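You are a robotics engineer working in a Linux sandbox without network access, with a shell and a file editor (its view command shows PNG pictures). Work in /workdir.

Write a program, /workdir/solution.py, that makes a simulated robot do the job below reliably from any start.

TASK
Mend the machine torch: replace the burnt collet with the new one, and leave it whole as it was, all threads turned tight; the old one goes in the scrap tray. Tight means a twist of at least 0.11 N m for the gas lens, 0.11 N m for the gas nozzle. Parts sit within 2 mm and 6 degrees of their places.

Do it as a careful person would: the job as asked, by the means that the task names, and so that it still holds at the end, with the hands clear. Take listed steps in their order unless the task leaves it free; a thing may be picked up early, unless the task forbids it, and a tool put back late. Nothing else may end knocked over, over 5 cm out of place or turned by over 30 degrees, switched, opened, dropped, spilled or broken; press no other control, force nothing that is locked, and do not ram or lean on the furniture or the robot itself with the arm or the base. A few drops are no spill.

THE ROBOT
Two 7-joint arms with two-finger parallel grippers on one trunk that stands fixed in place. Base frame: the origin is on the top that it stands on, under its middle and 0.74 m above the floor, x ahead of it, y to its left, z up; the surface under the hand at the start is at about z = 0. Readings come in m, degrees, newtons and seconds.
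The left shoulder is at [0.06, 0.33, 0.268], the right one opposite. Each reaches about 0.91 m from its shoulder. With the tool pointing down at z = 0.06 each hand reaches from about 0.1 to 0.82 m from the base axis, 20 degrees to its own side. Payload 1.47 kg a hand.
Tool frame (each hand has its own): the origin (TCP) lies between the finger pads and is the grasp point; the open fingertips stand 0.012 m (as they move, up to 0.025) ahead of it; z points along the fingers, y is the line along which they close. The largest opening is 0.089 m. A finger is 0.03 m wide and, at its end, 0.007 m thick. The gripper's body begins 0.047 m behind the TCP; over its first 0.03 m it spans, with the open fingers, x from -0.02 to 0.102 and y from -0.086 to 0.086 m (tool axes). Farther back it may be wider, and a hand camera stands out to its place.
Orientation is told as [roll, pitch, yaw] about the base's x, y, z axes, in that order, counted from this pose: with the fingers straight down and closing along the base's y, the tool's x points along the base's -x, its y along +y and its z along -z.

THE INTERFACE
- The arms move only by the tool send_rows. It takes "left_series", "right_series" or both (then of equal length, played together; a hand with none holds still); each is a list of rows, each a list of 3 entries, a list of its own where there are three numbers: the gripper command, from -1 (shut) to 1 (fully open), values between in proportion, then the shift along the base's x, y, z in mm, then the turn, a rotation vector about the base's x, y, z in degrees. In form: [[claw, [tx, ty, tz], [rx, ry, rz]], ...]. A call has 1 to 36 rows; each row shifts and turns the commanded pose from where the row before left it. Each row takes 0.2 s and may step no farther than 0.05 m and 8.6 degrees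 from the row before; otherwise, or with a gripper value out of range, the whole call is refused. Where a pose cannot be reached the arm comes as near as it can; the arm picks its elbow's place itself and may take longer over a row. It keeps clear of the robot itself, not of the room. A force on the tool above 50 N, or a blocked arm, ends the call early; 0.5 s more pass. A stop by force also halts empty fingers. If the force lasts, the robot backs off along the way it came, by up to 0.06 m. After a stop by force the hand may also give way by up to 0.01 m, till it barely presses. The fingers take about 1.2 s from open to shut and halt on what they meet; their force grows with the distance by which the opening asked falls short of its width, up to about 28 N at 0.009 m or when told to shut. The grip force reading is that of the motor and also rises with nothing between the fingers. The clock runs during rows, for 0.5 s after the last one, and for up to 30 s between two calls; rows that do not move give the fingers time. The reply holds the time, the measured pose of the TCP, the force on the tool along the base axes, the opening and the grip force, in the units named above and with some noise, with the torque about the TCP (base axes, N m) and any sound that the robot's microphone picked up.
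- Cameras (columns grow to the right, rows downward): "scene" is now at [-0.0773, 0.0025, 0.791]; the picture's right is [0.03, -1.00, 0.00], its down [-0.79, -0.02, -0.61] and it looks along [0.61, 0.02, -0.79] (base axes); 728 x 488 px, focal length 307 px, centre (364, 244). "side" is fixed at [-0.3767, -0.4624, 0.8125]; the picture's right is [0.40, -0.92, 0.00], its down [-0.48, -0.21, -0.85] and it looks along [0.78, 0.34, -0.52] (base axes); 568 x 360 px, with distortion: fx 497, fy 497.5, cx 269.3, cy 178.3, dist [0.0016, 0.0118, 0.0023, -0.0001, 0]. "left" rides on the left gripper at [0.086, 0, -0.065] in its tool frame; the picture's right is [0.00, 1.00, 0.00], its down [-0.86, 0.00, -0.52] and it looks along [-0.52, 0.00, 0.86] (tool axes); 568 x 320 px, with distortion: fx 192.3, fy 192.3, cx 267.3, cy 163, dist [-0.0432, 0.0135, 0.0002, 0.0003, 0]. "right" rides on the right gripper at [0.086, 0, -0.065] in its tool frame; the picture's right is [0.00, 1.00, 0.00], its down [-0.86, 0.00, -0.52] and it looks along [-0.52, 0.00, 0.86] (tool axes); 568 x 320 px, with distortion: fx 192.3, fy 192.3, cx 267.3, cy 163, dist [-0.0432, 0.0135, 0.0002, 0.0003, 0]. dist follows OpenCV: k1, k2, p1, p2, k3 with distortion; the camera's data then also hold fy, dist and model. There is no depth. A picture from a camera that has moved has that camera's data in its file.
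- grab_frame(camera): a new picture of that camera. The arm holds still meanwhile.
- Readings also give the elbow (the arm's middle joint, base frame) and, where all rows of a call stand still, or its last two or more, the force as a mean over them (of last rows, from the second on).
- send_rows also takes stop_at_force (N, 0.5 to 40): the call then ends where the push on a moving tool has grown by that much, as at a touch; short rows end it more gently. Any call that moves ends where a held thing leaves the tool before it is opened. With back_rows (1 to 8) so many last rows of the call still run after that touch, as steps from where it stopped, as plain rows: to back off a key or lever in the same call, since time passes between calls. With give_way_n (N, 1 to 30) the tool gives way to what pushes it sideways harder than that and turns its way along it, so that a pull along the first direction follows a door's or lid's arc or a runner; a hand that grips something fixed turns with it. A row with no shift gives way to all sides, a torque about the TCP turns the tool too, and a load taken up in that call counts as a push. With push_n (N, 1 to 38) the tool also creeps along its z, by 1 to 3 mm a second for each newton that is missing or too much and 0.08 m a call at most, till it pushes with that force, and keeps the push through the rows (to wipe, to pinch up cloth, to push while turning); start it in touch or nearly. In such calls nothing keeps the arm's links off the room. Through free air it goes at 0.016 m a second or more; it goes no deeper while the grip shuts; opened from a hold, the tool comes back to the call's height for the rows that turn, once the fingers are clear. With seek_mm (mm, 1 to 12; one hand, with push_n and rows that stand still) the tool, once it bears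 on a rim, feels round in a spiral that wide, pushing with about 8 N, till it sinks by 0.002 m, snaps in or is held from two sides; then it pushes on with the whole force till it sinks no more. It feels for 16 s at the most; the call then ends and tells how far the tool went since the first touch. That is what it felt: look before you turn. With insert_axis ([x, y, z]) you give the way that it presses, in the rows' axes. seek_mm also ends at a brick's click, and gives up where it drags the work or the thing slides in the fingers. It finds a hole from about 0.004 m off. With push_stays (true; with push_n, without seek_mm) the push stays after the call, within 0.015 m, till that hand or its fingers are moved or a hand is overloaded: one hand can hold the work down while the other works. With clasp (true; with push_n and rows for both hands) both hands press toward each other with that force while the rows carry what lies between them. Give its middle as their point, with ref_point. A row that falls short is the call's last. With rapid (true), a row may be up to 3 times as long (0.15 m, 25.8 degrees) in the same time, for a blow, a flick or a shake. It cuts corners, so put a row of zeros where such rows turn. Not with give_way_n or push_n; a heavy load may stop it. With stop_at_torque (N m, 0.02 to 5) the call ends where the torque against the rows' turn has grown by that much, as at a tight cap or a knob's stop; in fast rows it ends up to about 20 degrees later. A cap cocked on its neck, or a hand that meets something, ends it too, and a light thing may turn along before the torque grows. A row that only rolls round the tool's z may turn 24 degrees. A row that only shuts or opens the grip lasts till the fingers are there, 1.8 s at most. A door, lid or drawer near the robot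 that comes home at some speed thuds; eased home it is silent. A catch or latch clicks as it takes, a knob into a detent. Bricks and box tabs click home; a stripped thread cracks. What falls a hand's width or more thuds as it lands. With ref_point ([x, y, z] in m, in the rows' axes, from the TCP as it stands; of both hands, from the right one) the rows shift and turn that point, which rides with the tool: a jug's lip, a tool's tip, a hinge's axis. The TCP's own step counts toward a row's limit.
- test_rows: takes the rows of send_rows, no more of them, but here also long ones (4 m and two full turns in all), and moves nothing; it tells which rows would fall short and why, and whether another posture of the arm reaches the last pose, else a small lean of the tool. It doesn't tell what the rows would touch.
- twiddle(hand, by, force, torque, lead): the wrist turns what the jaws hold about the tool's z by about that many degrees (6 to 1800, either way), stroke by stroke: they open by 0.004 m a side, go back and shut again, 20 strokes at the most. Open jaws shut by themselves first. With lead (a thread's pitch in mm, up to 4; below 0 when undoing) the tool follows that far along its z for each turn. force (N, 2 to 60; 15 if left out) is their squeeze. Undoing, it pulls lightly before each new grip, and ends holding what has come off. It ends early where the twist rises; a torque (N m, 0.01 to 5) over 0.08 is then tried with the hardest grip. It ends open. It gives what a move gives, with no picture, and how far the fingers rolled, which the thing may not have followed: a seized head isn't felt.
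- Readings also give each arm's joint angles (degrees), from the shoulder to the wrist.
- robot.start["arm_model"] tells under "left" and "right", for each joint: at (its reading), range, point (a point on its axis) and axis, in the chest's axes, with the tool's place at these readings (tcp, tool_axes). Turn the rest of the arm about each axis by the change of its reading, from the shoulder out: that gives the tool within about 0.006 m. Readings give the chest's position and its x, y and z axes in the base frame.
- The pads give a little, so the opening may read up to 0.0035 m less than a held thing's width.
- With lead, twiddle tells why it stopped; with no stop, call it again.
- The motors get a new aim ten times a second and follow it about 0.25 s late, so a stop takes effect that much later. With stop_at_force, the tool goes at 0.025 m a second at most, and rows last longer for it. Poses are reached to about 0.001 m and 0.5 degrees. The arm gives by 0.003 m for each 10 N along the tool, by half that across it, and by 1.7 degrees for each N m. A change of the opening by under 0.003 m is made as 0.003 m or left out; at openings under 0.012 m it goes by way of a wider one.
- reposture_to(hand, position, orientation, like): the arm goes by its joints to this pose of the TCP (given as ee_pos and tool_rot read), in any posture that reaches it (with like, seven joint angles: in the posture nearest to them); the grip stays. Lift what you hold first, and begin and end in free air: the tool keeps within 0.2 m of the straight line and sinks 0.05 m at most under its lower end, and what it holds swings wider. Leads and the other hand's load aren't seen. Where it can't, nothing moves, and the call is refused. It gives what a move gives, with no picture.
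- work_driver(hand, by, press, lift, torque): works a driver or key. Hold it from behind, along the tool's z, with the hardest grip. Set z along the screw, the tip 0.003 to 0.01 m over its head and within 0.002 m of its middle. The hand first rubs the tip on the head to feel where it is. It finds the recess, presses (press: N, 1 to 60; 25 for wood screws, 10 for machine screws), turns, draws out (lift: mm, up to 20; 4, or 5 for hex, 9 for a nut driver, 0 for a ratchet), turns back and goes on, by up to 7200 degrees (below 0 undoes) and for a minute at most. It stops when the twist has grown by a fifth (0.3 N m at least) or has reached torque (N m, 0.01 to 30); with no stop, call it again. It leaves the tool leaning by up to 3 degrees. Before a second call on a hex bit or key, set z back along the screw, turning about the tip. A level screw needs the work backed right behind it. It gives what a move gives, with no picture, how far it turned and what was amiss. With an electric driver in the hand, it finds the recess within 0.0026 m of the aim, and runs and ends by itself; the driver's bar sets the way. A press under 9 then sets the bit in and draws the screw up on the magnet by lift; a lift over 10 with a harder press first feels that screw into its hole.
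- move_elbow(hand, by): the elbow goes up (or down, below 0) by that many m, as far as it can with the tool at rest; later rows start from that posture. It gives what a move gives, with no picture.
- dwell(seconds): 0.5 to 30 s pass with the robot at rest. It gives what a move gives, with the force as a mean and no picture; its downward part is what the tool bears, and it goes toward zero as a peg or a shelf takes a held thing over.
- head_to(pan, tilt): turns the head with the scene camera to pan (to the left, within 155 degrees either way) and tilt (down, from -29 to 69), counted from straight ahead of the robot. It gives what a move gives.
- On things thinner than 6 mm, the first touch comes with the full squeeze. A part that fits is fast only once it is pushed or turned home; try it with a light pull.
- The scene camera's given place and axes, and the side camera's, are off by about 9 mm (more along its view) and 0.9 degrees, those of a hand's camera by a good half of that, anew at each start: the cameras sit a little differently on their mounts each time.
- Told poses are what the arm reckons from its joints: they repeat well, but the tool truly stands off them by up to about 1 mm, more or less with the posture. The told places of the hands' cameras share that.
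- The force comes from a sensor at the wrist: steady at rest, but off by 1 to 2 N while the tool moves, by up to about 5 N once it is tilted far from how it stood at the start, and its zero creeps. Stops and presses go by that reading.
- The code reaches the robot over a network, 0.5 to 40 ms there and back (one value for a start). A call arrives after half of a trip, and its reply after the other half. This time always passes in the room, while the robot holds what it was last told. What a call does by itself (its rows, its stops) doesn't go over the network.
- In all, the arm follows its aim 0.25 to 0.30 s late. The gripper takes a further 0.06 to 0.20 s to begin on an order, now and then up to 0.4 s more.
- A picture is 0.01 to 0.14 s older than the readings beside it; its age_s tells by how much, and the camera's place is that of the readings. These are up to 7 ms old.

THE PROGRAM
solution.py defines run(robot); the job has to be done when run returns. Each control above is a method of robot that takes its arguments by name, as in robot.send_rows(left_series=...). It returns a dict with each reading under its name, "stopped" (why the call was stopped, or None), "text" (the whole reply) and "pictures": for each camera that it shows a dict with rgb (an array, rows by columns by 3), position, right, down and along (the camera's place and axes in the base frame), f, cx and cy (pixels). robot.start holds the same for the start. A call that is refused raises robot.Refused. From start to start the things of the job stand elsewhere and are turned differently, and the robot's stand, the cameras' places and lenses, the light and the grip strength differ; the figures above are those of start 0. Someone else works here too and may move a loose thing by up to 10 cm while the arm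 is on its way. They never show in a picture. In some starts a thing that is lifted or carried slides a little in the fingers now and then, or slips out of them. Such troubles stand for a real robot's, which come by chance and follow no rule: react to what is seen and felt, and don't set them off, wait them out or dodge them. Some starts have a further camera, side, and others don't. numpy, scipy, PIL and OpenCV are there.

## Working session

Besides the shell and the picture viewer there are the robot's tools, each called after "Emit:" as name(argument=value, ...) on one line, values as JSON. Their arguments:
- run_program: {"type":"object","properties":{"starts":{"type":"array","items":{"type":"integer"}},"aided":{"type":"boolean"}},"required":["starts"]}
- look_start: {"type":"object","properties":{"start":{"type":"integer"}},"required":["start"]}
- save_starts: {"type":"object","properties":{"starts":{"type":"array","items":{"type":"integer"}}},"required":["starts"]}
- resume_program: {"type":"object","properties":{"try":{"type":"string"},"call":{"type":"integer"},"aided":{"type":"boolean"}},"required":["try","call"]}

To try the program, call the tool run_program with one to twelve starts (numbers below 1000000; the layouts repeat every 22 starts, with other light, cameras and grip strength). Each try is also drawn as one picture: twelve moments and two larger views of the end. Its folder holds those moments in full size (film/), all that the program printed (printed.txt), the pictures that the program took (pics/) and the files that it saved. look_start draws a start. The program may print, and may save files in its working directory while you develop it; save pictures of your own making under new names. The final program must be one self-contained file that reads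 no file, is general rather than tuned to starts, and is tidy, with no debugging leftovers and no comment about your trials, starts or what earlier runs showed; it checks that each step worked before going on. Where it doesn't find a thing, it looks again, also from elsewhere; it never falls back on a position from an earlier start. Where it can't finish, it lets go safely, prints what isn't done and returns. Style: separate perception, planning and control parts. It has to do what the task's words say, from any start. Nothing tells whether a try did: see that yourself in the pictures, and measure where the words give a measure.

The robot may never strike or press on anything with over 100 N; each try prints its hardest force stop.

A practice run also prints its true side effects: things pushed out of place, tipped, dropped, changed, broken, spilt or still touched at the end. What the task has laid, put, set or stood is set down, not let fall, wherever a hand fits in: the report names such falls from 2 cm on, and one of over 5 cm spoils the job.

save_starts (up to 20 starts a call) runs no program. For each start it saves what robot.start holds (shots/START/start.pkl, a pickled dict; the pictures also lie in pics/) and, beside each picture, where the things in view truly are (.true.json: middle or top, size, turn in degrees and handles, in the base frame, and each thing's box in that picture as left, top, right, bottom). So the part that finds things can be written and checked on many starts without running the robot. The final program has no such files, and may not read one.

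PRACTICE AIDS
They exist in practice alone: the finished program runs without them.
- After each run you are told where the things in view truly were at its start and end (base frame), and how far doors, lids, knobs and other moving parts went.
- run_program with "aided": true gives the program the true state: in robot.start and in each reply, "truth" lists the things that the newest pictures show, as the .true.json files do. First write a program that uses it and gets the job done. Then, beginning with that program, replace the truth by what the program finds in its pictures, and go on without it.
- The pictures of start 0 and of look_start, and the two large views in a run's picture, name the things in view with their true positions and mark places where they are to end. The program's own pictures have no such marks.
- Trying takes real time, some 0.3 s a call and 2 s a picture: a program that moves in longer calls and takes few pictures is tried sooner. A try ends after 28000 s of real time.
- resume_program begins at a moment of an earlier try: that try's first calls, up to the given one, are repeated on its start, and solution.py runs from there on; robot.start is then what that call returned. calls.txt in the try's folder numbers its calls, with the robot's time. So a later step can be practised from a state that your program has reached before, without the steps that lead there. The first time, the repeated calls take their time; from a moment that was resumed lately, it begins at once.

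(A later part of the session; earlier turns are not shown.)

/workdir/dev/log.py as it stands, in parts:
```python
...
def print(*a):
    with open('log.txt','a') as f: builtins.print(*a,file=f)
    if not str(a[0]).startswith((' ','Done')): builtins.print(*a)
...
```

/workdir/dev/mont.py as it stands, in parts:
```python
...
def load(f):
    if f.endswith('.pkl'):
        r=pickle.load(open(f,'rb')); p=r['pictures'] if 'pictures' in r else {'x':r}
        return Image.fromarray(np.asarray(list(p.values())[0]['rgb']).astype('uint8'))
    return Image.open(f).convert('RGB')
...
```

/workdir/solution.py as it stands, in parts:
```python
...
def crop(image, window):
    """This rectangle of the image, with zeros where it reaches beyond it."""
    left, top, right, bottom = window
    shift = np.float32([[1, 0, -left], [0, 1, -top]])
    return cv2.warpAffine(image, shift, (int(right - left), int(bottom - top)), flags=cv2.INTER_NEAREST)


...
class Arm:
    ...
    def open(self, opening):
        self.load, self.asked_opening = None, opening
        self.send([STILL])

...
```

Emit:
run_program(starts=[349784,999424,761401,909883,736637,565786,324006,190490,736467,165402,39175,566734])

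```text
start 349784: the program ran to its end; ended at 556 s after 331 calls; force stops 0; side effects: none; picture: runs/050_start349784/film.png
truly, at the start (base frame, m): insulator ring middle [0.65, -0.025, 0.088], turned 0.0 degrees; new collet middle [0.603, 0.129, 0.016], turned 155.0 degrees; wire guide middle [0.684, -0.025, 0.12], turned 0.0 degrees; gas nozzle middle [0.65, -0.025, 0.118], turned 0.0 degrees; scrap top [0.477, 0.068, 0.004], turned -178.0 degrees; scrap tray middle [0.477, 0.068, 0.013], turned -178.0 degrees; spares holder middle [0.46, -0.02, 0.015], turned 0.0 degrees; slotted block middle [0.45, -0.175, 0.014], turned 9.0 degrees
truly, at the end (base frame, m): insulator ring middle [0.65, -0.025, 0.088], turned 0.0 degrees; new collet middle [0.65, -0.025, 0.102], turned 141.0 degrees; wire guide middle [0.684, -0.025, 0.12], turned 0.0 degrees; gas nozzle middle [0.65, -0.025, 0.118], turned 5.0 degrees; scrap top [0.477, 0.068, 0.004], turned -178.0 degrees
Done: take the wire guide off.
Done: unscrew the gas nozzle.
Done: unscrew the gas lens.
Done: pull the electrode out.
Done: put the burnt collet in the scrap tray.
Done: fit the new collet.
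Done: fit the electrode.
Done: screw the gas lens on.
Done: screw the gas nozzle on.
Done: fit the wire guide.

start 999424: the program ran to its end; ended at 579 s after 334 calls; force stops 0; side effects: none; picture: runs/050_start999424/film.png
truly, at the start (base frame, m): insulator ring middle [0.65, -0.025, 0.088], turned 0.0 degrees; new collet middle [0.53, -0.085, 0.016], turned -106.0 degrees; wire guide middle [0.684, -0.025, 0.12], turned 0.0 degrees; gas nozzle middle [0.65, -0.025, 0.118], turned 0.0 degrees; scrap top [0.44, 0.1, 0.004], turned 0.0 degrees; slotted block middle [0.45, -0.175, 0.014], turned 9.0 degrees; spares holder middle [0.46, -0.02, 0.015], turned 0.0 degrees; scrap tray middle [0.44, 0.1, 0.013], turned 0.0 degrees
truly, at the end (base frame, m): insulator ring middle [0.65, -0.025, 0.088], turned 0.0 degrees; new collet middle [0.65, -0.025, 0.102], turned -153.0 degrees; wire guide middle [0.684, -0.024, 0.12], turned -1.0 degrees; gas nozzle middle [0.65, -0.025, 0.118], turned 11.0 degrees; burnt collet middle [0.44, 0.1, 0.02], turned 67.0 degrees; scrap top [0.44, 0.1, 0.004], turned 0.0 degrees
Done: take the wire guide off.
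Done: unscrew the gas nozzle.
Done: unscrew the gas lens.
Done: pull the electrode out.
Done: put the burnt collet in the scrap tray.
Done: fit the new collet.
Done: fit the electrode.
Done: screw the gas lens on.
Done: screw the gas nozzle on.
Done: fit the wire guide.

start 761401: the program ran to its end; ended at 582 s after 337 calls; force stops 0; side effects: none; picture: runs/050_start761401/film.png
truly, at the start (base frame, m): insulator ring middle [0.65, -0.025, 0.088], turned 0.0 degrees; new collet middle [0.608, 0.09, 0.016], turned -17.0 degrees; wire guide middle [0.684, -0.025, 0.12], turned 0.0 degrees; gas nozzle middle [0.65, -0.025, 0.118], turned 0.0 degrees; scrap top [0.44, 0.1, 0.004], turned 0.0 degrees; slotted block middle [0.45, -0.175, 0.014], turned 9.0 degrees; spares holder middle [0.46, -0.02, 0.015], turned 0.0 degrees; scrap tray middle [0.44, 0.1, 0.013], turned 0.0 degrees
truly, at the end (base frame, m): new collet middle [0.65, -0.025, 0.102], turned -18.0 degrees; wire guide middle [0.684, -0.025, 0.12], turned 0.0 degrees; gas nozzle middle [0.65, -0.025, 0.118], turned 4.0 degrees; burnt collet middle [0.44, 0.099, 0.02], turned 63.0 degrees; scrap top [0.44, 0.1, 0.004], turned 0.0 degrees
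Done: take the wire guide off.
Done: unscrew the gas nozzle.
Done: unscrew the gas lens.
Done: pull the electrode out.
Done: put the burnt collet in the scrap tray.
Done: fit the new collet.
Done: fit the electrode.
Done: screw the gas lens on.
Done: screw the gas nozzle on.
Done: fit the wire guide.

start 909883: the program ran to its end; ended at 604 s after 356 calls; force stops 0; side effects: none; picture: runs/050_start909883/film.png
truly, at the start (base frame, m): new collet middle [0.324, -0.145, 0.016], turned -155.0 degrees; wire guide middle [0.634, -0.075, 0.12], turned 0.0 degrees; gas nozzle middle [0.6, -0.075, 0.118], turned 0.0 degrees; scrap top [0.39, 0.05, 0.004], turned 0.0 degrees; scrap tray middle [0.39, 0.05, 0.013], turned 0.0 degrees; slotted block middle [0.4, -0.225, 0.014], turned 9.0 degrees; spares holder middle [0.41, -0.07, 0.015], turned 0.0 degrees
truly, at the end (base frame, m): new collet middle [0.6, -0.075, 0.102], turned 142.0 degrees; wire guide middle [0.633, -0.075, 0.12], turned 0.0 degrees; gas nozzle middle [0.6, -0.075, 0.118], turned 8.0 degrees; burnt collet middle [0.39, 0.05, 0.02], turned 62.0 degrees; scrap top [0.39, 0.05, 0.004], turned 0.0 degrees
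Done: take the wire guide off.
Done: unscrew the gas nozzle.
Done: unscrew the gas lens.
Done: pull the electrode out.
Done: put the burnt collet in the scrap tray.
Done: fit the new collet.
Done: fit the electrode.
Done: screw the gas lens on.
Done: screw the gas nozzle on.
Done: fit the wire guide.

start 736637: the program ran to its end; ended at 870 s after 495 calls; force stops 0; side effects: none; picture: runs/050_start736637/film.png
truly, at the start (base frame, m): insulator ring middle [0.6, -0.025, 0.088], turned 0.0 degrees; new collet middle [0.668, 0.058, 0.016], turned -57.0 degrees; wire guide middle [0.634, -0.025, 0.12], turned 0.0 degrees; gas nozzle middle [0.6, -0.025, 0.118], turned 0.0 degrees; scrap top [0.39, 0.1, 0.004], turned 0.0 degrees; slotted block middle [0.4, -0.175, 0.014], turned 9.0 degrees; spares holder middle [0.41, -0.02, 0.015], turned 0.0 degrees; scrap tray middle [0.39, 0.1, 0.013], turned 0.0 degrees
truly, at the end (base frame, m): insulator ring middle [0.6, -0.025, 0.088], turned 0.0 degrees; new collet middle [0.6, -0.025, 0.102], turned 7.0 degrees; wire guide middle [0.634, -0.025, 0.12], turned 0.0 degrees; gas nozzle middle [0.6, -0.025, 0.118], turned 4.0 degrees; burnt collet middle [0.39, 0.099, 0.02], turned 76.0 degrees; scrap top [0.39, 0.1, 0.004], turned 0.0 degrees
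Done: take the wire guide off.
Trying again, since the gas nozzle has left the fingers.
Done: unscrew the gas nozzle.
Done: unscrew the gas lens.
Trying again, since the electrode has left the fingers.
Done: pull the electrode out.
Done: put the burnt collet in the scrap tray.
Trying again, since the new collet has left the fingers.
Done: fit the new collet.
Done: fit the electrode.
Done: screw the gas lens on.
Done: screw the gas nozzle on.
Trying again, since the wire guide has left the fingers.
Done: fit the wire guide.

start 565786: the program ran to its end; ended at 591 s after 334 calls; force stops 0; side effects: none; picture: runs/050_start565786/film.png
truly, at the start (base frame, m): new collet middle [0.53, -0.003, 0.016], turned -17.0 degrees; wire guide middle [0.634, -0.075, 0.12], turned 0.0 degrees; gas nozzle middle [0.6, -0.075, 0.118], turned 0.0 degrees; scrap top [0.39, 0.05, 0.004], turned 0.0 degrees; slotted block middle [0.4, -0.225, 0.014], turned 9.0 degrees; spares holder middle [0.41, -0.07, 0.015], turned 0.0 degrees; scrap tray middle [0.39, 0.05, 0.013], turned 0.0 degrees
truly, at the end (base frame, m): new collet middle [0.6, -0.075, 0.102], turned -81.0 degrees; wire guide middle [0.634, -0.075, 0.12], turned 0.0 degrees; gas nozzle middle [0.6, -0.075, 0.118], turned 11.0 degrees; burnt collet middle [0.389, 0.049, 0.02], turned 52.0 degrees; scrap top [0.39, 0.05, 0.004], turned 0.0 degrees
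Done: take the wire guide off.
Done: unscrew the gas nozzle.
Done: unscrew the gas lens.
Done: pull the electrode out.
Done: put the burnt collet in the scrap tray.
Done: fit the new collet.
Done: fit the electrode.
Done: screw the gas lens on.
Done: screw the gas nozzle on.
Done: fit the wire guide.

start 324006: the program ran to its end; ended at 714 s after 409 calls; force stops 0; side effects: none; picture: runs/050_start324006/film.png
truly, at the start (base frame, m): insulator ring middle [0.6, -0.075, 0.088], turned 0.0 degrees; new collet middle [0.53, -0.003, 0.016], turned -17.0 degrees; wire guide middle [0.634, -0.075, 0.12], turned 0.0 degrees; gas nozzle middle [0.6, -0.075, 0.118], turned 0.0 degrees; scrap top [0.39, 0.05, 0.004], turned 0.0 degrees; slotted block middle [0.4, -0.225, 0.014], turned 9.0 degrees; spares holder middle [0.41, -0.07, 0.015], turned 0.0 degrees; scrap tray middle [0.39, 0.05, 0.013], turned 0.0 degrees
truly, at the end (base frame, m): insulator ring middle [0.6, -0.075, 0.088], turned 0.0 degrees; new collet middle [0.6, -0.075, 0.102], turned -81.0 degrees; wire guide middle [0.634, -0.075, 0.12], turned 0.0 degrees; gas nozzle middle [0.6, -0.075, 0.118], turned 10.0 degrees; burnt collet middle [0.39, 0.05, 0.02], turned 60.0 degrees; scrap top [0.39, 0.05, 0.004], turned 0.0 degrees
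Trying again, since the wire guide has left the fingers.
Done: take the wire guide off.
Done: unscrew the gas nozzle.
Done: unscrew the gas lens.
Done: pull the electrode out.
Done: put the burnt collet in the scrap tray.
Done: fit the new collet.
Done: fit the electrode.
Done: screw the gas lens on.
Done: screw the gas nozzle on.
Done: fit the wire guide.

start 190490: the program ran to its end; ended at 616 s after 356 calls; force stops 0; side effects: none; picture: runs/050_start190490/film.png
truly, at the start (base frame, m): insulator ring middle [0.225, -0.1, 0.088], turned -90.0 degrees; new collet middle [0.327, -0.181, 0.016], turned 80.0 degrees; pointed tungsten electrode middle [0.225, -0.1, 0.118], turned -90.0 degrees; wire guide middle [0.225, -0.134, 0.12], turned -90.0 degrees; gas lens middle [0.225, -0.1, 0.112], turned -90.0 degrees; gas nozzle middle [0.225, -0.1, 0.118], turned -90.0 degrees; scrap top [0.35, 0.11, 0.004], turned -90.0 degrees; leaflet middle [0.553, -0.033, 0.133], turned -81.0 degrees; spares holder middle [0.23, 0.09, 0.015], turned -90.0 degrees; scrap tray middle [0.35, 0.11, 0.013], turned -90.0 degrees
truly, at the end (base frame, m): insulator ring middle [0.225, -0.1, 0.088], turned -90.0 degrees; new collet middle [0.225, -0.1, 0.102], turned 128.0 degrees; pointed tungsten electrode middle [0.225, -0.1, 0.118], turned -90.0 degrees; wire guide middle [0.225, -0.134, 0.12], turned -90.0 degrees; gas lens middle [0.225, -0.1, 0.112], turned -70.0 degrees; gas nozzle middle [0.225, -0.1, 0.118], turned -83.0 degrees; scrap top [0.35, 0.11, 0.004], turned -90.0 degrees
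Done: take the wire guide off.
Done: unscrew the gas nozzle.
Done: unscrew the gas lens.
Done: pull the electrode out.
Done: put the burnt collet in the scrap tray.
Done: fit the new collet.
Done: fit the electrode.
Done: screw the gas lens on.
Done: screw the gas nozzle on.
Done: fit the wire guide.

start 736467: the program ran to its end; ended at 581 s after 345 calls; force stops 0; side effects: none; picture: runs/050_start736467/film.png
truly, at the start (base frame, m): insulator ring middle [0.513, 0.265, 0.088], turned 45.0 degrees; new collet middle [0.441, 0.057, 0.016], turned 124.0 degrees; wire guide middle [0.537, 0.289, 0.12], turned 45.0 degrees; gas nozzle middle [0.513, 0.265, 0.118], turned 45.0 degrees; scrap top [0.298, 0.193, 0.004], turned 33.0 degrees; slotted block middle [0.477, 0.017, 0.014], turned 54.0 degrees; leaflet middle [0.463, 0.548, 0.133], turned 35.0 degrees; spares holder middle [0.375, 0.134, 0.015], turned 45.0 degrees; scrap tray middle [0.298, 0.193, 0.013], turned 33.0 degrees
truly, at the end (base frame, m): insulator ring middle [0.513, 0.265, 0.088], turned 45.0 degrees; new collet middle [0.513, 0.265, 0.102], turned 142.0 degrees; wire guide middle [0.536, 0.289, 0.12], turned 45.0 degrees; gas nozzle middle [0.513, 0.265, 0.118], turned 51.0 degrees; burnt collet middle [0.297, 0.194, 0.02], turned -2.0 degrees; scrap top [0.298, 0.193, 0.004], turned 33.0 degrees; leaflet middle [0.463, 0.548, 0.133], turned 35.0 degrees
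Done: take the wire guide off.
Done: unscrew the gas nozzle.
Done: unscrew the gas lens.
Done: pull the electrode out.
Done: put the burnt collet in the scrap tray.
Done: fit the new collet.
Done: fit the electrode.
Done: screw the gas lens on.
Done: screw the gas nozzle on.
Done: fit the wire guide.

start 165402: the program ran to its end; ended at 570 s after 331 calls; force stops 0; side effects: none; picture: runs/050_start165402/film.png
truly, at the start (base frame, m): new collet middle [0.603, 0.129, 0.016], turned 155.0 degrees; wire guide middle [0.684, -0.025, 0.12], turned 0.0 degrees; gas nozzle middle [0.65, -0.025, 0.118], turned 0.0 degrees; scrap top [0.477, 0.068, 0.004], turned -178.0 degrees; slotted block middle [0.45, -0.175, 0.014], turned 9.0 degrees; scrap tray middle [0.477, 0.068, 0.013], turned -178.0 degrees; spares holder middle [0.46, -0.02, 0.015], turned 0.0 degrees
truly, at the end (base frame, m): new collet middle [0.65, -0.025, 0.102], turned 141.0 degrees; wire guide middle [0.684, -0.025, 0.12], turned 0.0 degrees; gas nozzle middle [0.65, -0.025, 0.118], turned 7.0 degrees; burnt collet middle [0.477, 0.067, 0.02], turned 67.0 degrees; scrap top [0.477, 0.068, 0.004], turned -178.0 degrees
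Done: take the wire guide off.
Done: unscrew the gas nozzle.
Done: unscrew the gas lens.
Done: pull the electrode out.
Done: put the burnt collet in the scrap tray.
Done: fit the new collet.
Done: fit the electrode.
Done: screw the gas lens on.
Done: screw the gas nozzle on.
Done: fit the wire guide.

start 39175: the program ran to its end; ended at 1000 s after 556 calls; force stops 0; side effects: none; picture: runs/050_start39175/film.png
truly, at the start (base frame, m): insulator ring middle [0.6, 0.075, 0.088], turned 180.0 degrees; new collet middle [0.678, -0.006, 0.016], turned 92.0 degrees; wire guide middle [0.566, 0.075, 0.12], turned 180.0 degrees; gas nozzle middle [0.6, 0.075, 0.118], turned 180.0 degrees; scrap top [0.788, -0.028, 0.004], turned -170.0 degrees
truly, at the end (base frame, m): insulator ring middle [0.6, 0.075, 0.088], turned 180.0 degrees; new collet middle [0.6, 0.074, 0.102], turned 139.0 degrees; pointed tungsten electrode middle [0.6, 0.074, 0.118], turned -157.0 degrees; wire guide middle [0.566, 0.075, 0.12], turned 180.0 degrees; gas lens middle [0.6, 0.075, 0.112], turned 118.0 degrees; gas nozzle middle [0.6, 0.075, 0.118], turned -26.0 degrees; burnt collet middle [0.79, -0.029, 0.02], turned 164.0 degrees; scrap top [0.788, -0.028, 0.004], turned -170.0 degrees
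Trying again, since the wire guide has left the fingers.
Done: take the wire guide off.
Trying again, since the gas nozzle has left the fingers.
Done: unscrew the gas nozzle.
Trying again, since the gas lens has left the fingers.
Done: unscrew the gas lens.
Done: pull the electrode out.
Done: put the burnt collet in the scrap tray.
Done: fit the new collet.
Done: fit the electrode.
Done: screw the gas lens on.
Trying again, since the gas nozzle has left the fingers.
Done: screw the gas nozzle on.
Done: fit the wire guide.

start 566734: the program ran to its end; ended at 585 s after 333 calls; force stops 0; side effects: none; picture: runs/050_start566734/film.png
truly, at the start (base frame, m): insulator ring middle [0.225, -0.1, 0.088], turned -90.0 degrees; new collet middle [0.327, -0.181, 0.016], turned 80.0 degrees; wire guide middle [0.225, -0.134, 0.12], turned -90.0 degrees; gas lens middle [0.225, -0.1, 0.112], turned -90.0 degrees; gas nozzle middle [0.225, -0.1, 0.118], turned -90.0 degrees; scrap top [0.35, 0.11, 0.004], turned -90.0 degrees; leaflet middle [0.553, -0.033, 0.133], turned -81.0 degrees; scrap tray middle [0.35, 0.11, 0.013], turned -90.0 degrees; spares holder middle [0.23, 0.09, 0.015], turned -90.0 degrees
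truly, at the end (base frame, m): new collet middle [0.225, -0.1, 0.102], turned 126.0 degrees; wire guide middle [0.225, -0.134, 0.12], turned -89.0 degrees; gas nozzle middle [0.225, -0.1, 0.118], turned -80.0 degrees; burnt collet middle [0.35, 0.11, 0.02], turned -152.0 degrees; scrap top [0.35, 0.11, 0.004], turned -90.0 degrees
Done: take the wire guide off.
Done: unscrew the gas nozzle.
Done: unscrew the gas lens.
Done: pull the electrode out.
Done: put the burnt collet in the scrap tray.
Done: fit the new collet.
Done: fit the electrode.
Done: screw the gas lens on.
Done: screw the gas nozzle on.
Done: fit the wire guide.
```

View /workdir/runs/050_start349784/film.png

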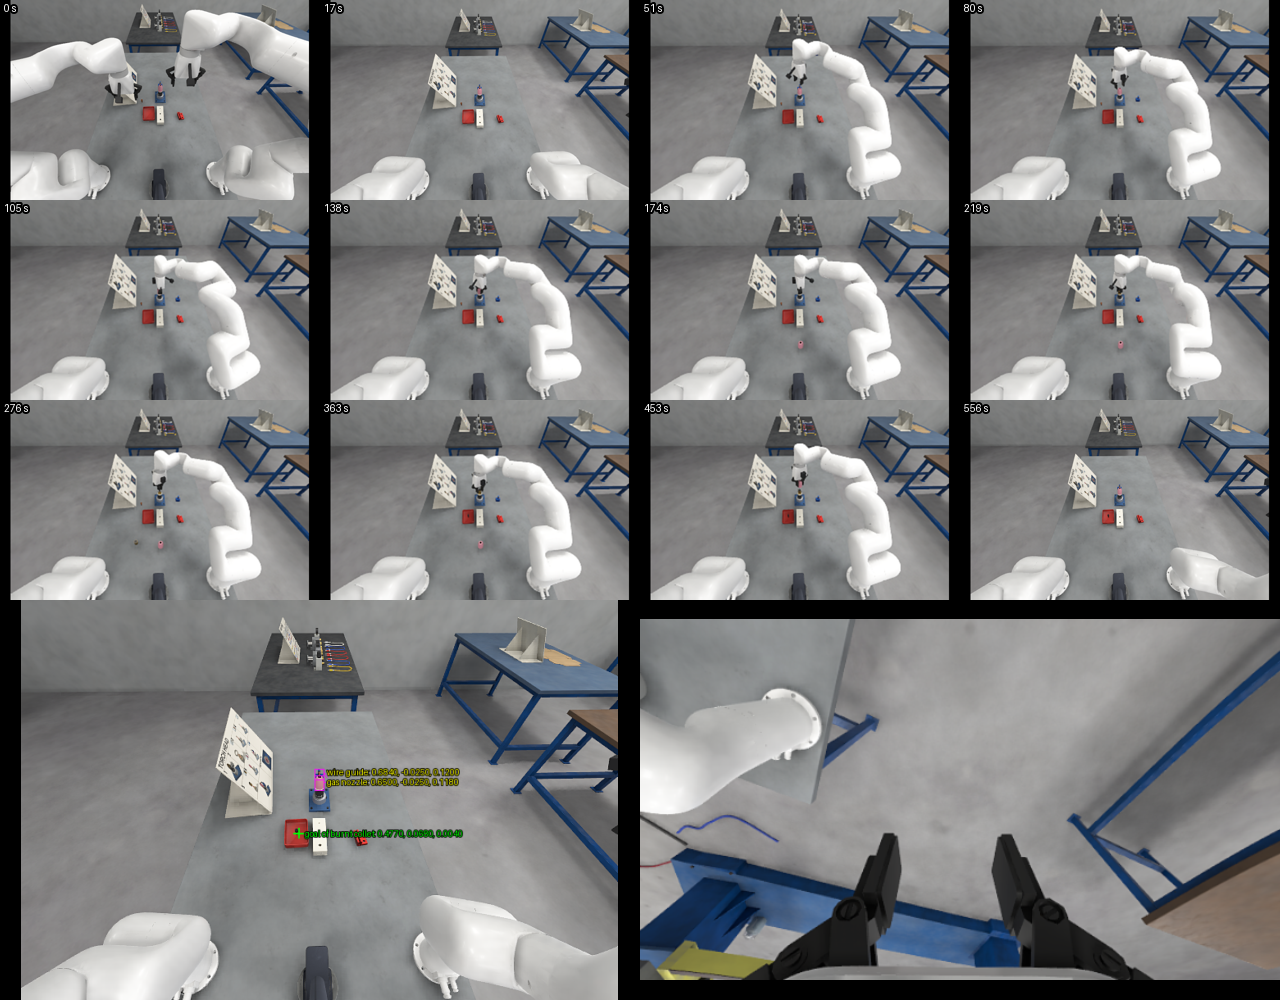

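View /workdir/runs/050_start39175/film.png

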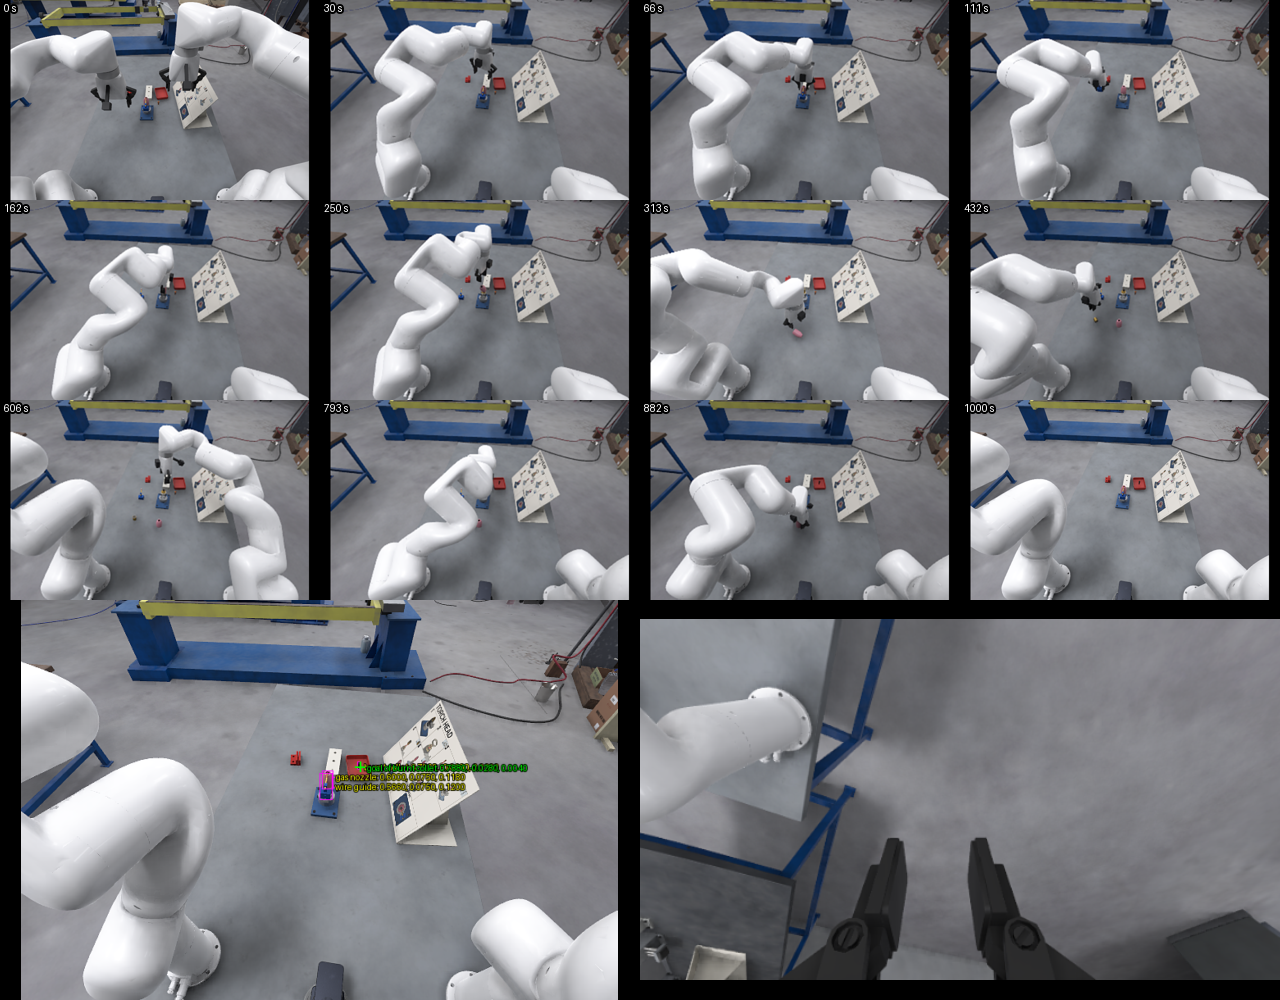

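```bash
cd /workdir && ls runs/050_start39175 runs/050_start39175/film; ls runs/050_start349784/pics | tail -8; grep -n -i "twiddle" runs/050_start39175/calls.txt | cut -c1-220 | tail -20
```

```text
runs/050_start39175:
calls.txt
film
film.png
pics
printed.txt
solution.py

runs/050_start39175/film:
00_0s.png
01_30s.png
02_66s.png
03_111s.png
04_162s.png
05_250s.png
06_313s.png
07_432s.png
08_606s.png
09_793s.png
10_882s.png
11_1000s.png
353_right.json
353_right.png
357_right.json
357_right.png
366_right.json
366_right.png
371_right.json
371_right.png
```

```bash
cd /workdir && cat > dev/zoom_end.py <<'E'
import sys,glob,json
import numpy as np
from PIL import Image
tiles=[]
for run,tray in [("runs/050_start349784",(0.477,0.068,0.02)),("runs/050_start190490",(0.35,0.11,0.02))]:
    last=sorted(glob.glob(run+"/film/*.png"))[-1]
    im=Image.open(last).convert("RGB")
    js=sorted(glob.glob(run+"/pics/*_scene.json"))[-1]
    c=json.load(open(js)); print(last,im.size,js,list(c.keys()))
    d=np.array(tray)-np.array(c["position"])
    u=c["cx"]+c["f"]*d@np.array(c["right"])/(d@np.array(c["along"]))
    v=c["cy"]+c["f"]*d@np.array(c["down"])/(d@np.array(c["along"]))
    s=im.size[0]/728
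    tiles.append(im.crop((int((u-60)*s),int((v-70)*s),int((u+70)*s),int((v+50)*s))).resize((650,600),Image.LANCZOS))
out=Image.new("RGB",(1300,600))
for i,t in enumerate(tiles): out.paste(t,(650*i,0))
out.save("dev/zoom_end.png")
E
python3 dev/zoom_end.py; head -5 runs/050_start39175/calls.txt | cut -c1-200; grep -n "def tighten" -A42 solution.py
```

```text
runs/050_start349784/film/11_556s.png (640, 400) runs/050_start349784/pics/012_scene.json ['position', 'right', 'down', 'along', 'f', 'cx', 'cy', 'age_s']
runs/050_start190490/film/11_616s.png (640, 400) runs/050_start190490/pics/012_scene.json ['position', 'right', 'down', 'along', 'f', 'cx', 'cy', 'age_s']
1 1.1 s send_rows
2 1.2 s test_rows
3 6.7 s send_rows
4 7.7 s send_rows
5 7.7 s test_rows
2213:    def tighten(self):
2214-        """Turns on by small steps; returns the highest twist that the part has borne over two of them."""
2215-        arm, twists, borne = self.arm, [], 0.0
2216-        while borne <= FIRM and len(twists) < 20 and arm.swing > -STROKE / 2 - 20:
2217-            arm.roll(-2, 2)
2218-            twists.append(arm.reading("wrist_torque")[2])
2219-            if len(twists) > 1:
2220-                borne = max(borne, min(twists[-2:]))
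2221-            if len(twists) > 3 and np.mean(twists[-4:]) < 0.04:
2222-                break
2223-        return borne
2224-
2225-
2226-def run(robot):
2227-    job = Job(robot)
2228-    try:
2229-        job.mend()
2230-    except (Trouble, Setback, robot.Refused) as trouble:
2231-        print(f"Stopped, since {trouble}.")
2232-    job.withdraw()
2233-    for *_, words in job.steps:
2234-        print(f"Not done: {words}.")
```

View /workdir/dev/zoom_end.png

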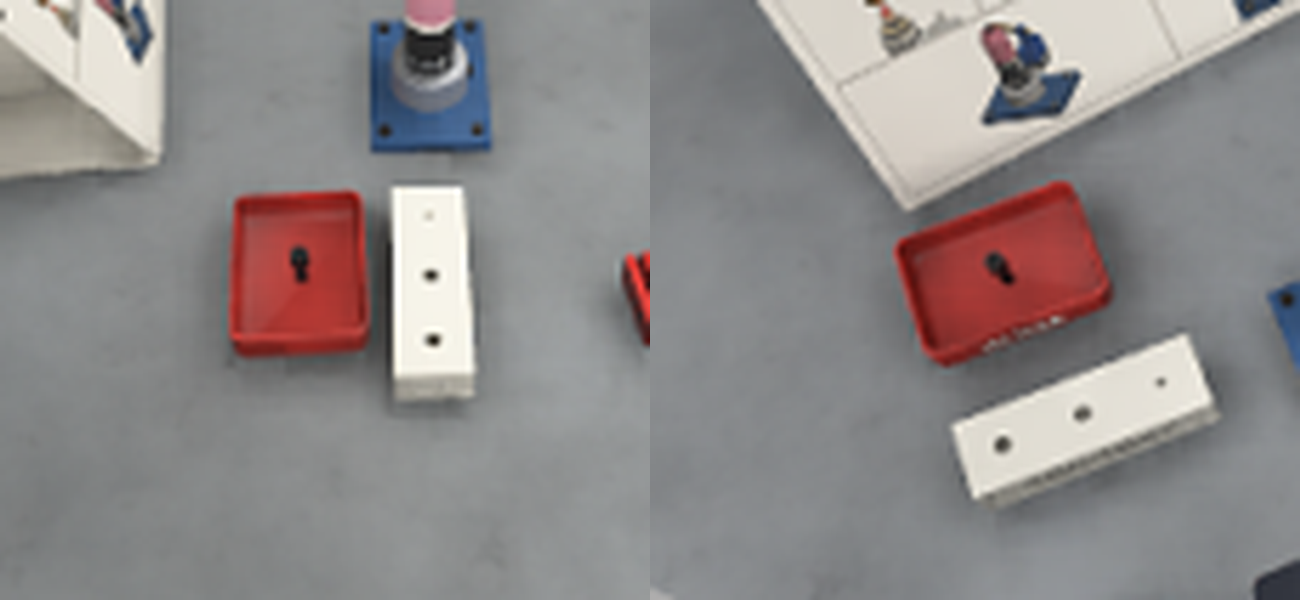

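Emit:
run_program(starts=[937162,871752,530790,393148,195044,458599,653449,108270,240108,289413,859189,899228])

```text
start 937162: the program ran to its end; ended at 579 s after 332 calls; force stops 0; side effects: none; picture: runs/051_start937162/film.png
truly, at the start (base frame, m): insulator ring middle [0.65, -0.025, 0.088], turned 0.0 degrees; new collet middle [0.603, 0.129, 0.016], turned 155.0 degrees; wire guide middle [0.684, -0.025, 0.12], turned 0.0 degrees; gas nozzle middle [0.65, -0.025, 0.118], turned 0.0 degrees; scrap top [0.477, 0.068, 0.004], turned -178.0 degrees; slotted block middle [0.45, -0.175, 0.014], turned 9.0 degrees; spares holder middle [0.46, -0.02, 0.015], turned 0.0 degrees; scrap tray middle [0.477, 0.068, 0.013], turned -178.0 degrees
truly, at the end (base frame, m): new collet middle [0.65, -0.025, 0.102], turned 124.0 degrees; wire guide middle [0.684, -0.025, 0.12], turned 0.0 degrees; gas nozzle middle [0.65, -0.025, 0.118], turned 9.0 degrees; scrap top [0.477, 0.068, 0.004], turned -178.0 degrees
Done: take the wire guide off.
Done: unscrew the gas nozzle.
Done: unscrew the gas lens.
Done: pull the electrode out.
Done: put the burnt collet in the scrap tray.
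Done: fit the new collet.
Done: fit the electrode.
Done: screw the gas lens on.
Done: screw the gas nozzle on.
Done: fit the wire guide.

start 871752: the program ran to its end; ended at 596 s after 338 calls; force stops 0; side effects: none; picture: runs/051_start871752/film.png
truly, at the start (base frame, m): insulator ring middle [0.225, -0.1, 0.088], turned -90.0 degrees; new collet middle [0.165, 0.004, 0.016], turned -131.0 degrees; wire guide middle [0.225, -0.134, 0.12], turned -90.0 degrees; gas lens middle [0.225, -0.1, 0.112], turned -90.0 degrees; gas nozzle middle [0.225, -0.1, 0.118], turned -90.0 degrees; scrap top [0.35, 0.11, 0.004], turned -90.0 degrees; leaflet middle [0.542, -0.099, 0.133], turned -84.0 degrees; scrap tray middle [0.35, 0.11, 0.013], turned -90.0 degrees; spares holder middle [0.23, 0.09, 0.015], turned -90.0 degrees; slotted block middle [0.075, 0.1, 0.014], turned -81.0 degrees
truly, at the end (base frame, m): insulator ring middle [0.225, -0.1, 0.088], turned -90.0 degrees; new collet middle [0.225, -0.1, 0.102], turned -70.0 degrees; wire guide middle [0.225, -0.134, 0.12], turned -90.0 degrees; gas nozzle middle [0.225, -0.1, 0.118], turned -98.0 degrees; burnt collet middle [0.352, 0.11, 0.02], turned 15.0 degrees; scrap top [0.35, 0.11, 0.004], turned -90.0 degrees
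Done: take the wire guide off.
Done: unscrew the gas nozzle.
Done: unscrew the gas lens.
Done: pull the electrode out.
Done: put the burnt collet in the scrap tray.
Done: fit the new collet.
Done: fit the electrode.
Done: screw the gas lens on.
Done: screw the gas nozzle on.
Done: fit the wire guide.

start 530790: the program ran to its end; ended at 667 s after 392 calls; force stops 0; side effects: none; picture: runs/051_start530790/film.png
truly, at the start (base frame, m): insulator ring middle [0.6, -0.025, 0.088], turned 0.0 degrees; new collet middle [0.542, -0.162, 0.016], turned 90.0 degrees; wire guide middle [0.634, -0.025, 0.12], turned 0.0 degrees; gas nozzle middle [0.6, -0.025, 0.118], turned 0.0 degrees; scrap top [0.39, 0.1, 0.004], turned 0.0 degrees; slotted block middle [0.4, -0.175, 0.014], turned 9.0 degrees; spares holder middle [0.41, -0.02, 0.015], turned 0.0 degrees; scrap tray middle [0.39, 0.1, 0.013], turned 0.0 degrees
truly, at the end (base frame, m): insulator ring middle [0.6, -0.025, 0.088], turned 0.0 degrees; new collet middle [0.6, -0.025, 0.102], turned 96.0 degrees; wire guide middle [0.634, -0.025, 0.12], turned -1.0 degrees; gas nozzle middle [0.6, -0.025, 0.118], turned 0.0 degrees; burnt collet middle [0.39, 0.1, 0.02], turned 66.0 degrees; scrap top [0.39, 0.1, 0.004], turned 0.0 degrees
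Done: take the wire guide off.
Trying again, since the gas nozzle has left the fingers.
Done: unscrew the gas nozzle.
Done: unscrew the gas lens.
Done: pull the electrode out.
Done: put the burnt collet in the scrap tray.
Done: fit the new collet.
Done: fit the electrode.
Done: screw the gas lens on.
Done: screw the gas nozzle on.
Done: fit the wire guide.

start 393148: the program ran to its end; ended at 862 s after 465 calls; force stops 0; side effects: none; picture: runs/051_start393148/film.png
truly, at the start (base frame, m): new collet middle [0.53, -0.085, 0.016], turned -106.0 degrees; wire guide middle [0.684, -0.025, 0.12], turned 0.0 degrees; gas nozzle middle [0.65, -0.025, 0.118], turned 0.0 degrees; scrap top [0.44, 0.1, 0.004], turned 0.0 degrees; slotted block middle [0.45, -0.175, 0.014], turned 9.0 degrees; spares holder middle [0.46, -0.02, 0.015], turned 0.0 degrees; scrap tray middle [0.44, 0.1, 0.013], turned 0.0 degrees
truly, at the end (base frame, m): new collet middle [0.65, -0.025, 0.102], turned -150.0 degrees; wire guide middle [0.683, -0.025, 0.12], turned 0.0 degrees; gas nozzle middle [0.65, -0.025, 0.118], turned -10.0 degrees; burnt collet middle [0.44, 0.099, 0.02], turned 61.0 degrees; scrap top [0.44, 0.1, 0.004], turned 0.0 degrees
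Done: take the wire guide off.
Done: unscrew the gas nozzle.
Done: unscrew the gas lens.
Done: pull the electrode out.
Done: put the burnt collet in the scrap tray.
Done: fit the new collet.
Done: fit the electrode.
Done: screw the gas lens on.
Done: screw the gas nozzle on.
Trying again, since the wire guide has left the fingers.
Trying again, since the wire guide has not met the ground where it should.
Done: fit the wire guide.

start 195044: the program ran to its end; ended at 588 s after 335 calls; force stops 0; side effects: none; picture: runs/051_start195044/film.png
truly, at the start (base frame, m): insulator ring middle [0.225, -0.1, 0.088], turned -90.0 degrees; new collet middle [0.327, -0.181, 0.016], turned 80.0 degrees; pointed tungsten electrode middle [0.225, -0.1, 0.118], turned -90.0 degrees; wire guide middle [0.225, -0.134, 0.12], turned -90.0 degrees; gas nozzle middle [0.225, -0.1, 0.118], turned -90.0 degrees; scrap top [0.35, 0.11, 0.004], turned -90.0 degrees; leaflet middle [0.553, -0.033, 0.133], turned -81.0 degrees; scrap tray middle [0.35, 0.11, 0.013], turned -90.0 degrees
truly, at the end (base frame, m): insulator ring middle [0.225, -0.1, 0.088], turned -90.0 degrees; new collet middle [0.225, -0.1, 0.102], turned 127.0 degrees; wire guide middle [0.225, -0.134, 0.12], turned -90.0 degrees; gas nozzle middle [0.225, -0.1, 0.118], turned -100.0 degrees; burnt collet middle [0.348, 0.11, 0.02], turned -163.0 degrees; scrap top [0.35, 0.11, 0.004], turned -90.0 degrees
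Done: take the wire guide off.
Done: unscrew the gas nozzle.
Done: unscrew the gas lens.
Done: pull the electrode out.
Done: put the burnt collet in the scrap tray.
Done: fit the new collet.
Done: fit the electrode.
Done: screw the gas lens on.
Done: screw the gas nozzle on.
Done: fit the wire guide.

start 458599: the program ran to its end; ended at 737 s after 432 calls; force stops 0; side effects: none; picture: runs/051_start458599/film.png
truly, at the start (base frame, m): insulator ring middle [0.407, -0.371, 0.088], turned -45.0 degrees; new collet middle [0.396, -0.262, 0.016], turned 32.0 degrees; wire guide middle [0.43, -0.395, 0.12], turned -45.0 degrees; gas lens middle [0.407, -0.371, 0.112], turned -45.0 degrees; gas nozzle middle [0.407, -0.371, 0.118], turned -45.0 degrees; scrap top [0.346, -0.134, 0.004], turned -45.0 degrees; leaflet middle [0.684, -0.272, 0.133], turned -53.0 degrees; spares holder middle [0.276, -0.233, 0.015], turned -45.0 degrees; scrap tray middle [0.346, -0.134, 0.013], turned -45.0 degrees; slotted block middle [0.159, -0.336, 0.014], turned -36.0 degrees
truly, at the end (base frame, m): insulator ring middle [0.407, -0.371, 0.088], turned -45.0 degrees; new collet middle [0.407, -0.371, 0.102], turned 18.0 degrees; wire guide middle [0.43, -0.395, 0.12], turned -45.0 degrees; gas nozzle middle [0.407, -0.371, 0.118], turned -32.0 degrees; burnt collet middle [0.346, -0.134, 0.02], turned -3.0 degrees; scrap top [0.347, -0.134, 0.004], turned -45.0 degrees
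Trying again, since the wire guide has left the fingers.
Done: take the wire guide off.
Done: unscrew the gas nozzle.
Trying again, since the gas lens has left the fingers.
Done: unscrew the gas lens.
Done: pull the electrode out.
Done: put the burnt collet in the scrap tray.
Done: fit the new collet.
Done: fit the electrode.
Trying again, since the fingers have missed the gas lens.
Done: screw the gas lens on.
Done: screw the gas nozzle on.
Done: fit the wire guide.

start 653449: the program ran to its end; ended at 624 s after 344 calls; force stops 0; side effects: none; picture: runs/051_start653449/film.png
truly, at the start (base frame, m): insulator ring middle [0.225, -0.1, 0.088], turned -90.0 degrees; new collet middle [0.104, -0.02, 0.016], turned -130.0 degrees; pointed tungsten electrode middle [0.225, -0.1, 0.118], turned -90.0 degrees; wire guide middle [0.225, -0.134, 0.12], turned -90.0 degrees; gas nozzle middle [0.225, -0.1, 0.118], turned -90.0 degrees; scrap top [0.35, 0.11, 0.004], turned -90.0 degrees; leaflet middle [0.538, -0.236, 0.133], turned -93.0 degrees; scrap tray middle [0.35, 0.11, 0.013], turned -90.0 degrees; spares holder middle [0.23, 0.09, 0.015], turned -90.0 degrees
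truly, at the end (base frame, m): insulator ring middle [0.225, -0.1, 0.088], turned -90.0 degrees; new collet middle [0.225, -0.1, 0.102], turned 178.0 degrees; wire guide middle [0.225, -0.134, 0.12], turned -90.0 degrees; gas nozzle middle [0.225, -0.1, 0.118], turned -107.0 degrees; burnt collet middle [0.35, 0.109, 0.02], turned -151.0 degrees; scrap top [0.35, 0.11, 0.004], turned -90.0 degrees
Done: take the wire guide off.
Done: unscrew the gas nozzle.
Done: unscrew the gas lens.
Done: pull the electrode out.
Done: put the burnt collet in the scrap tray.
Done: fit the new collet.
Done: fit the electrode.
Done: screw the gas lens on.
Done: screw the gas nozzle on.
Done: fit the wire guide.

start 108270: the program ran to its end; ended at 559 s after 336 calls; force stops 0; side effects: none; picture: runs/051_start108270/film.png
truly, at the start (base frame, m): insulator ring middle [0.65, -0.025, 0.088], turned 0.0 degrees; new collet middle [0.53, -0.085, 0.016], turned -106.0 degrees; wire guide middle [0.684, -0.025, 0.12], turned 0.0 degrees; gas nozzle middle [0.65, -0.025, 0.118], turned 0.0 degrees; scrap top [0.44, 0.1, 0.004], turned 0.0 degrees; scrap tray middle [0.44, 0.1, 0.013], turned 0.0 degrees; slotted block middle [0.45, -0.175, 0.014], turned 9.0 degrees
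truly, at the end (base frame, m): insulator ring middle [0.65, -0.025, 0.088], turned 0.0 degrees; new collet middle [0.65, -0.025, 0.102], turned -151.0 degrees; wire guide middle [0.684, -0.025, 0.12], turned 1.0 degrees; gas nozzle middle [0.65, -0.025, 0.118], turned 10.0 degrees; scrap top [0.44, 0.1, 0.004], turned 0.0 degrees
Done: take the wire guide off.
Done: unscrew the gas nozzle.
Done: unscrew the gas lens.
Done: pull the electrode out.
Done: put the burnt collet in the scrap tray.
Done: fit the new collet.
Done: fit the electrode.
Done: screw the gas lens on.
Done: screw the gas nozzle on.
Done: fit the wire guide.

start 240108: the program ran to its end; ended at 575 s after 346 calls; force stops 0; side effects: none; picture: runs/051_start240108/film.png
truly, at the start (base frame, m): insulator ring middle [0.6, -0.075, 0.088], turned 0.0 degrees; new collet middle [0.429, -0.155, 0.016], turned -41.0 degrees; wire guide middle [0.634, -0.075, 0.12], turned 0.0 degrees; gas nozzle middle [0.6, -0.075, 0.118], turned 0.0 degrees; scrap top [0.39, 0.05, 0.004], turned 0.0 degrees; slotted block middle [0.4, -0.225, 0.014], turned 9.0 degrees; scrap tray middle [0.39, 0.05, 0.013], turned 0.0 degrees; leaflet middle [0.598, 0.224, 0.133], turned 1.0 degrees; spares holder middle [0.41, -0.07, 0.015], turned 0.0 degrees
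truly, at the end (base frame, m): insulator ring middle [0.6, -0.075, 0.088], turned 0.0 degrees; new collet middle [0.6, -0.075, 0.102], turned -116.0 degrees; wire guide middle [0.633, -0.075, 0.12], turned 0.0 degrees; gas nozzle middle [0.6, -0.075, 0.118], turned -26.0 degrees; burnt collet middle [0.39, 0.049, 0.02], turned 61.0 degrees; scrap top [0.39, 0.05, 0.004], turned 0.0 degrees
Done: take the wire guide off.
Done: unscrew the gas nozzle.
Done: unscrew the gas lens.
Done: pull the electrode out.
Done: put the burnt collet in the scrap tray.
Done: fit the new collet.
Done: fit the electrode.
Done: screw the gas lens on.
Done: screw the gas nozzle on.
Done: fit the wire guide.

start 289413: the program ran to its end; ended at 627 s after 367 calls; force stops 0; side effects: none; picture: runs/051_start289413/film.png
truly, at the start (base frame, m): insulator ring middle [0.65, -0.025, 0.088], turned 0.0 degrees; new collet middle [0.608, 0.09, 0.016], turned -17.0 degrees; wire guide middle [0.684, -0.025, 0.12], turned 0.0 degrees; gas nozzle middle [0.65, -0.025, 0.118], turned 0.0 degrees; scrap top [0.44, 0.1, 0.004], turned 0.0 degrees; slotted block middle [0.45, -0.175, 0.014], turned 9.0 degrees; spares holder middle [0.46, -0.02, 0.015], turned 0.0 degrees; scrap tray middle [0.44, 0.1, 0.013], turned 0.0 degrees; leaflet middle [0.725, 0.28, 0.133], turned 4.0 degrees
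truly, at the end (base frame, m): insulator ring middle [0.65, -0.025, 0.088], turned 0.0 degrees; new collet middle [0.65, -0.025, 0.102], turned -21.0 degrees; wire guide middle [0.684, -0.025, 0.12], turned 0.0 degrees; gas nozzle middle [0.65, -0.025, 0.118], turned 11.0 degrees; scrap top [0.44, 0.1, 0.004], turned 0.0 degrees
Done: take the wire guide off.
Done: unscrew the gas nozzle.
Done: unscrew the gas lens.
Done: pull the electrode out.
Done: put the burnt collet in the scrap tray.
Done: fit the new collet.
Done: fit the electrode.
Trying again, since the fingers have missed the gas lens.
Done: screw the gas lens on.
Done: screw the gas nozzle on.
Done: fit the wire guide.

start 859189: the program ran to its end; ended at 792 s after 451 calls; force stops 0; side effects: none; picture: runs/051_start859189/film.png
truly, at the start (base frame, m): insulator ring middle [0.65, -0.075, 0.088], turned 0.0 degrees; new collet middle [0.554, 0.008, 0.016], turned -46.0 degrees; wire guide middle [0.684, -0.075, 0.12], turned 0.0 degrees; gas nozzle middle [0.65, -0.075, 0.118], turned 0.0 degrees; scrap top [0.44, 0.05, 0.004], turned 0.0 degrees; scrap tray middle [0.44, 0.05, 0.013], turned 0.0 degrees; slotted block middle [0.45, -0.225, 0.014], turned 9.0 degrees; spares holder middle [0.46, -0.07, 0.015], turned 0.0 degrees
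truly, at the end (base frame, m): insulator ring middle [0.65, -0.075, 0.088], turned 0.0 degrees; new collet middle [0.65, -0.075, 0.102], turned 52.0 degrees; wire guide middle [0.684, -0.075, 0.12], turned 1.0 degrees; gas nozzle middle [0.65, -0.075, 0.118], turned 22.0 degrees; burnt collet middle [0.44, 0.048, 0.02], turned 60.0 degrees; scrap top [0.44, 0.05, 0.004], turned 0.0 degrees
Done: take the wire guide off.
Done: unscrew the gas nozzle.
Done: unscrew the gas lens.
Done: pull the electrode out.
Done: put the burnt collet in the scrap tray.
Done: fit the new collet.
Trying again, since the electrode has left the fingers.
Done: fit the electrode.
Done: screw the gas lens on.
Done: screw the gas nozzle on.
Done: fit the wire guide.

start 899228: the program ran to its end; ended at 748 s after 425 calls; force stops 0; side effects: none; picture: runs/051_start899228/film.png
truly, at the start (base frame, m): insulator ring middle [0.6, -0.075, 0.088], turned 0.0 degrees; new collet middle [0.429, -0.155, 0.016], turned -41.0 degrees; wire guide middle [0.634, -0.075, 0.12], turned 0.0 degrees; gas nozzle middle [0.6, -0.075, 0.118], turned 0.0 degrees; scrap top [0.39, 0.05, 0.004], turned 0.0 degrees; slotted block middle [0.4, -0.225, 0.014], turned 9.0 degrees; scrap tray middle [0.39, 0.05, 0.013], turned 0.0 degrees; leaflet middle [0.598, 0.224, 0.133], turned 1.0 degrees; spares holder middle [0.41, -0.07, 0.015], turned 0.0 degrees
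truly, at the end (base frame, m): insulator ring middle [0.6, -0.075, 0.088], turned 0.0 degrees; new collet middle [0.6, -0.075, 0.102], turned -118.0 degrees; wire guide middle [0.633, -0.075, 0.12], turned 0.0 degrees; gas nozzle middle [0.6, -0.075, 0.118], turned 0.0 degrees; burnt collet middle [0.388, 0.05, 0.02], turned -27.0 degrees; scrap top [0.39, 0.05, 0.004], turned 0.0 degrees
Trying again, since the wire guide has left the fingers.
Trying again, since the wire guide has left the fingers.
Done: take the wire guide off.
Done: unscrew the gas nozzle.
Done: unscrew the gas lens.
Done: pull the electrode out.
Done: put the burnt collet in the scrap tray.
Done: fit the new collet.
Done: fit the electrode.
Done: screw the gas lens on.
Done: screw the gas nozzle on.
Done: fit the wire guide.
```

```bash
cd /workdir && sed -i 's#for run,tray in \[.*\]:#for run,tray in [("runs/051_start937162",(0.477,0.068,0.02)),("runs/051_start108270",(0.44,0.1,0.02)),("runs/051_start289413",(0.44,0.1,0.02))]:#; s#(1300,600)#(1950,600)#' dev/zoom_end.py && python3 dev/zoom_end.py >/dev/null && python3 -c "
from PIL import Image
im=Image.open('dev/zoom_end.png'); im.resize((1300,400)).save('dev/zoom_end.png')"; grep -n "fingers have missed" -B32 -A10 solution.py | sed -n 1,90p; cmp solution.py runs/051_start899228/solution.py && echo same
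```

```text
1750-
1751-    def seek(self, force=6):
1752-        """Feels round in a spiral till the held part sinks, then pushes it home."""
1753-        self.send([STILL] * 2, push_n=force, seek_mm=4, insert_axis=[0, 0, -1])
1754-
1755-    def roll(self, degrees, rate, lead=0.0, **options):
1756-        """Turns about the vertical, rising by `lead` for each turn to the left."""
1757-        count = int(np.ceil(abs(degrees) / rate))
1758-        row = (lead * degrees / 360 / max(count, 1) * UP, degrees / max(count, 1) * UP)
1759-        return self.send([row] * count + [STILL], **options)
1760-
1761-    def resists_pull(self):
1762-        """Lifts the held part a little, and comes down again if it holds the hand back."""
1763-        self.send([STILL] * 2)
1764-        before = self.reading("force")[2]
1765-        self.send([(0.003 * UP, np.zeros(3)), STILL, STILL])
1766-        resists = self.reading("force")[2] < before - 4
1767-        if resists:
1768-            self.send([(-0.003 * UP, np.zeros(3)), STILL])
1769-        return resists
1770-
1771-    def open(self, opening):
1772-        self.load, self.asked_opening = None, opening
1773-        self.send([STILL])
1774-
1775-    def shut_on(self, part, grip):
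1776-        self.asked_opening = 0.0
1777-        for _ in range(2):      # the fingers may be late
1778-            self.send([STILL])
1779-            if self.holds(part, grip):
1780-                self.load, self.grip = part, grip
1781-                return
1782:        raise Setback(f"the fingers have missed the {part.name}")
1783-
1784-
1785-# ----------------------------------------------------------------------------
1786-# The job
1787-# ----------------------------------------------------------------------------
1788-
1789-TIGHT = 0.11            # N m
1790-FIRM = 2.2 * TIGHT      # the twist aimed at
1791-STROKE = 220.0          # of the wrist, for each grip on a threaded part
1792-SAFE_HEIGHT = 0.082     # over everything loose, wherever someone may have put it
same
```

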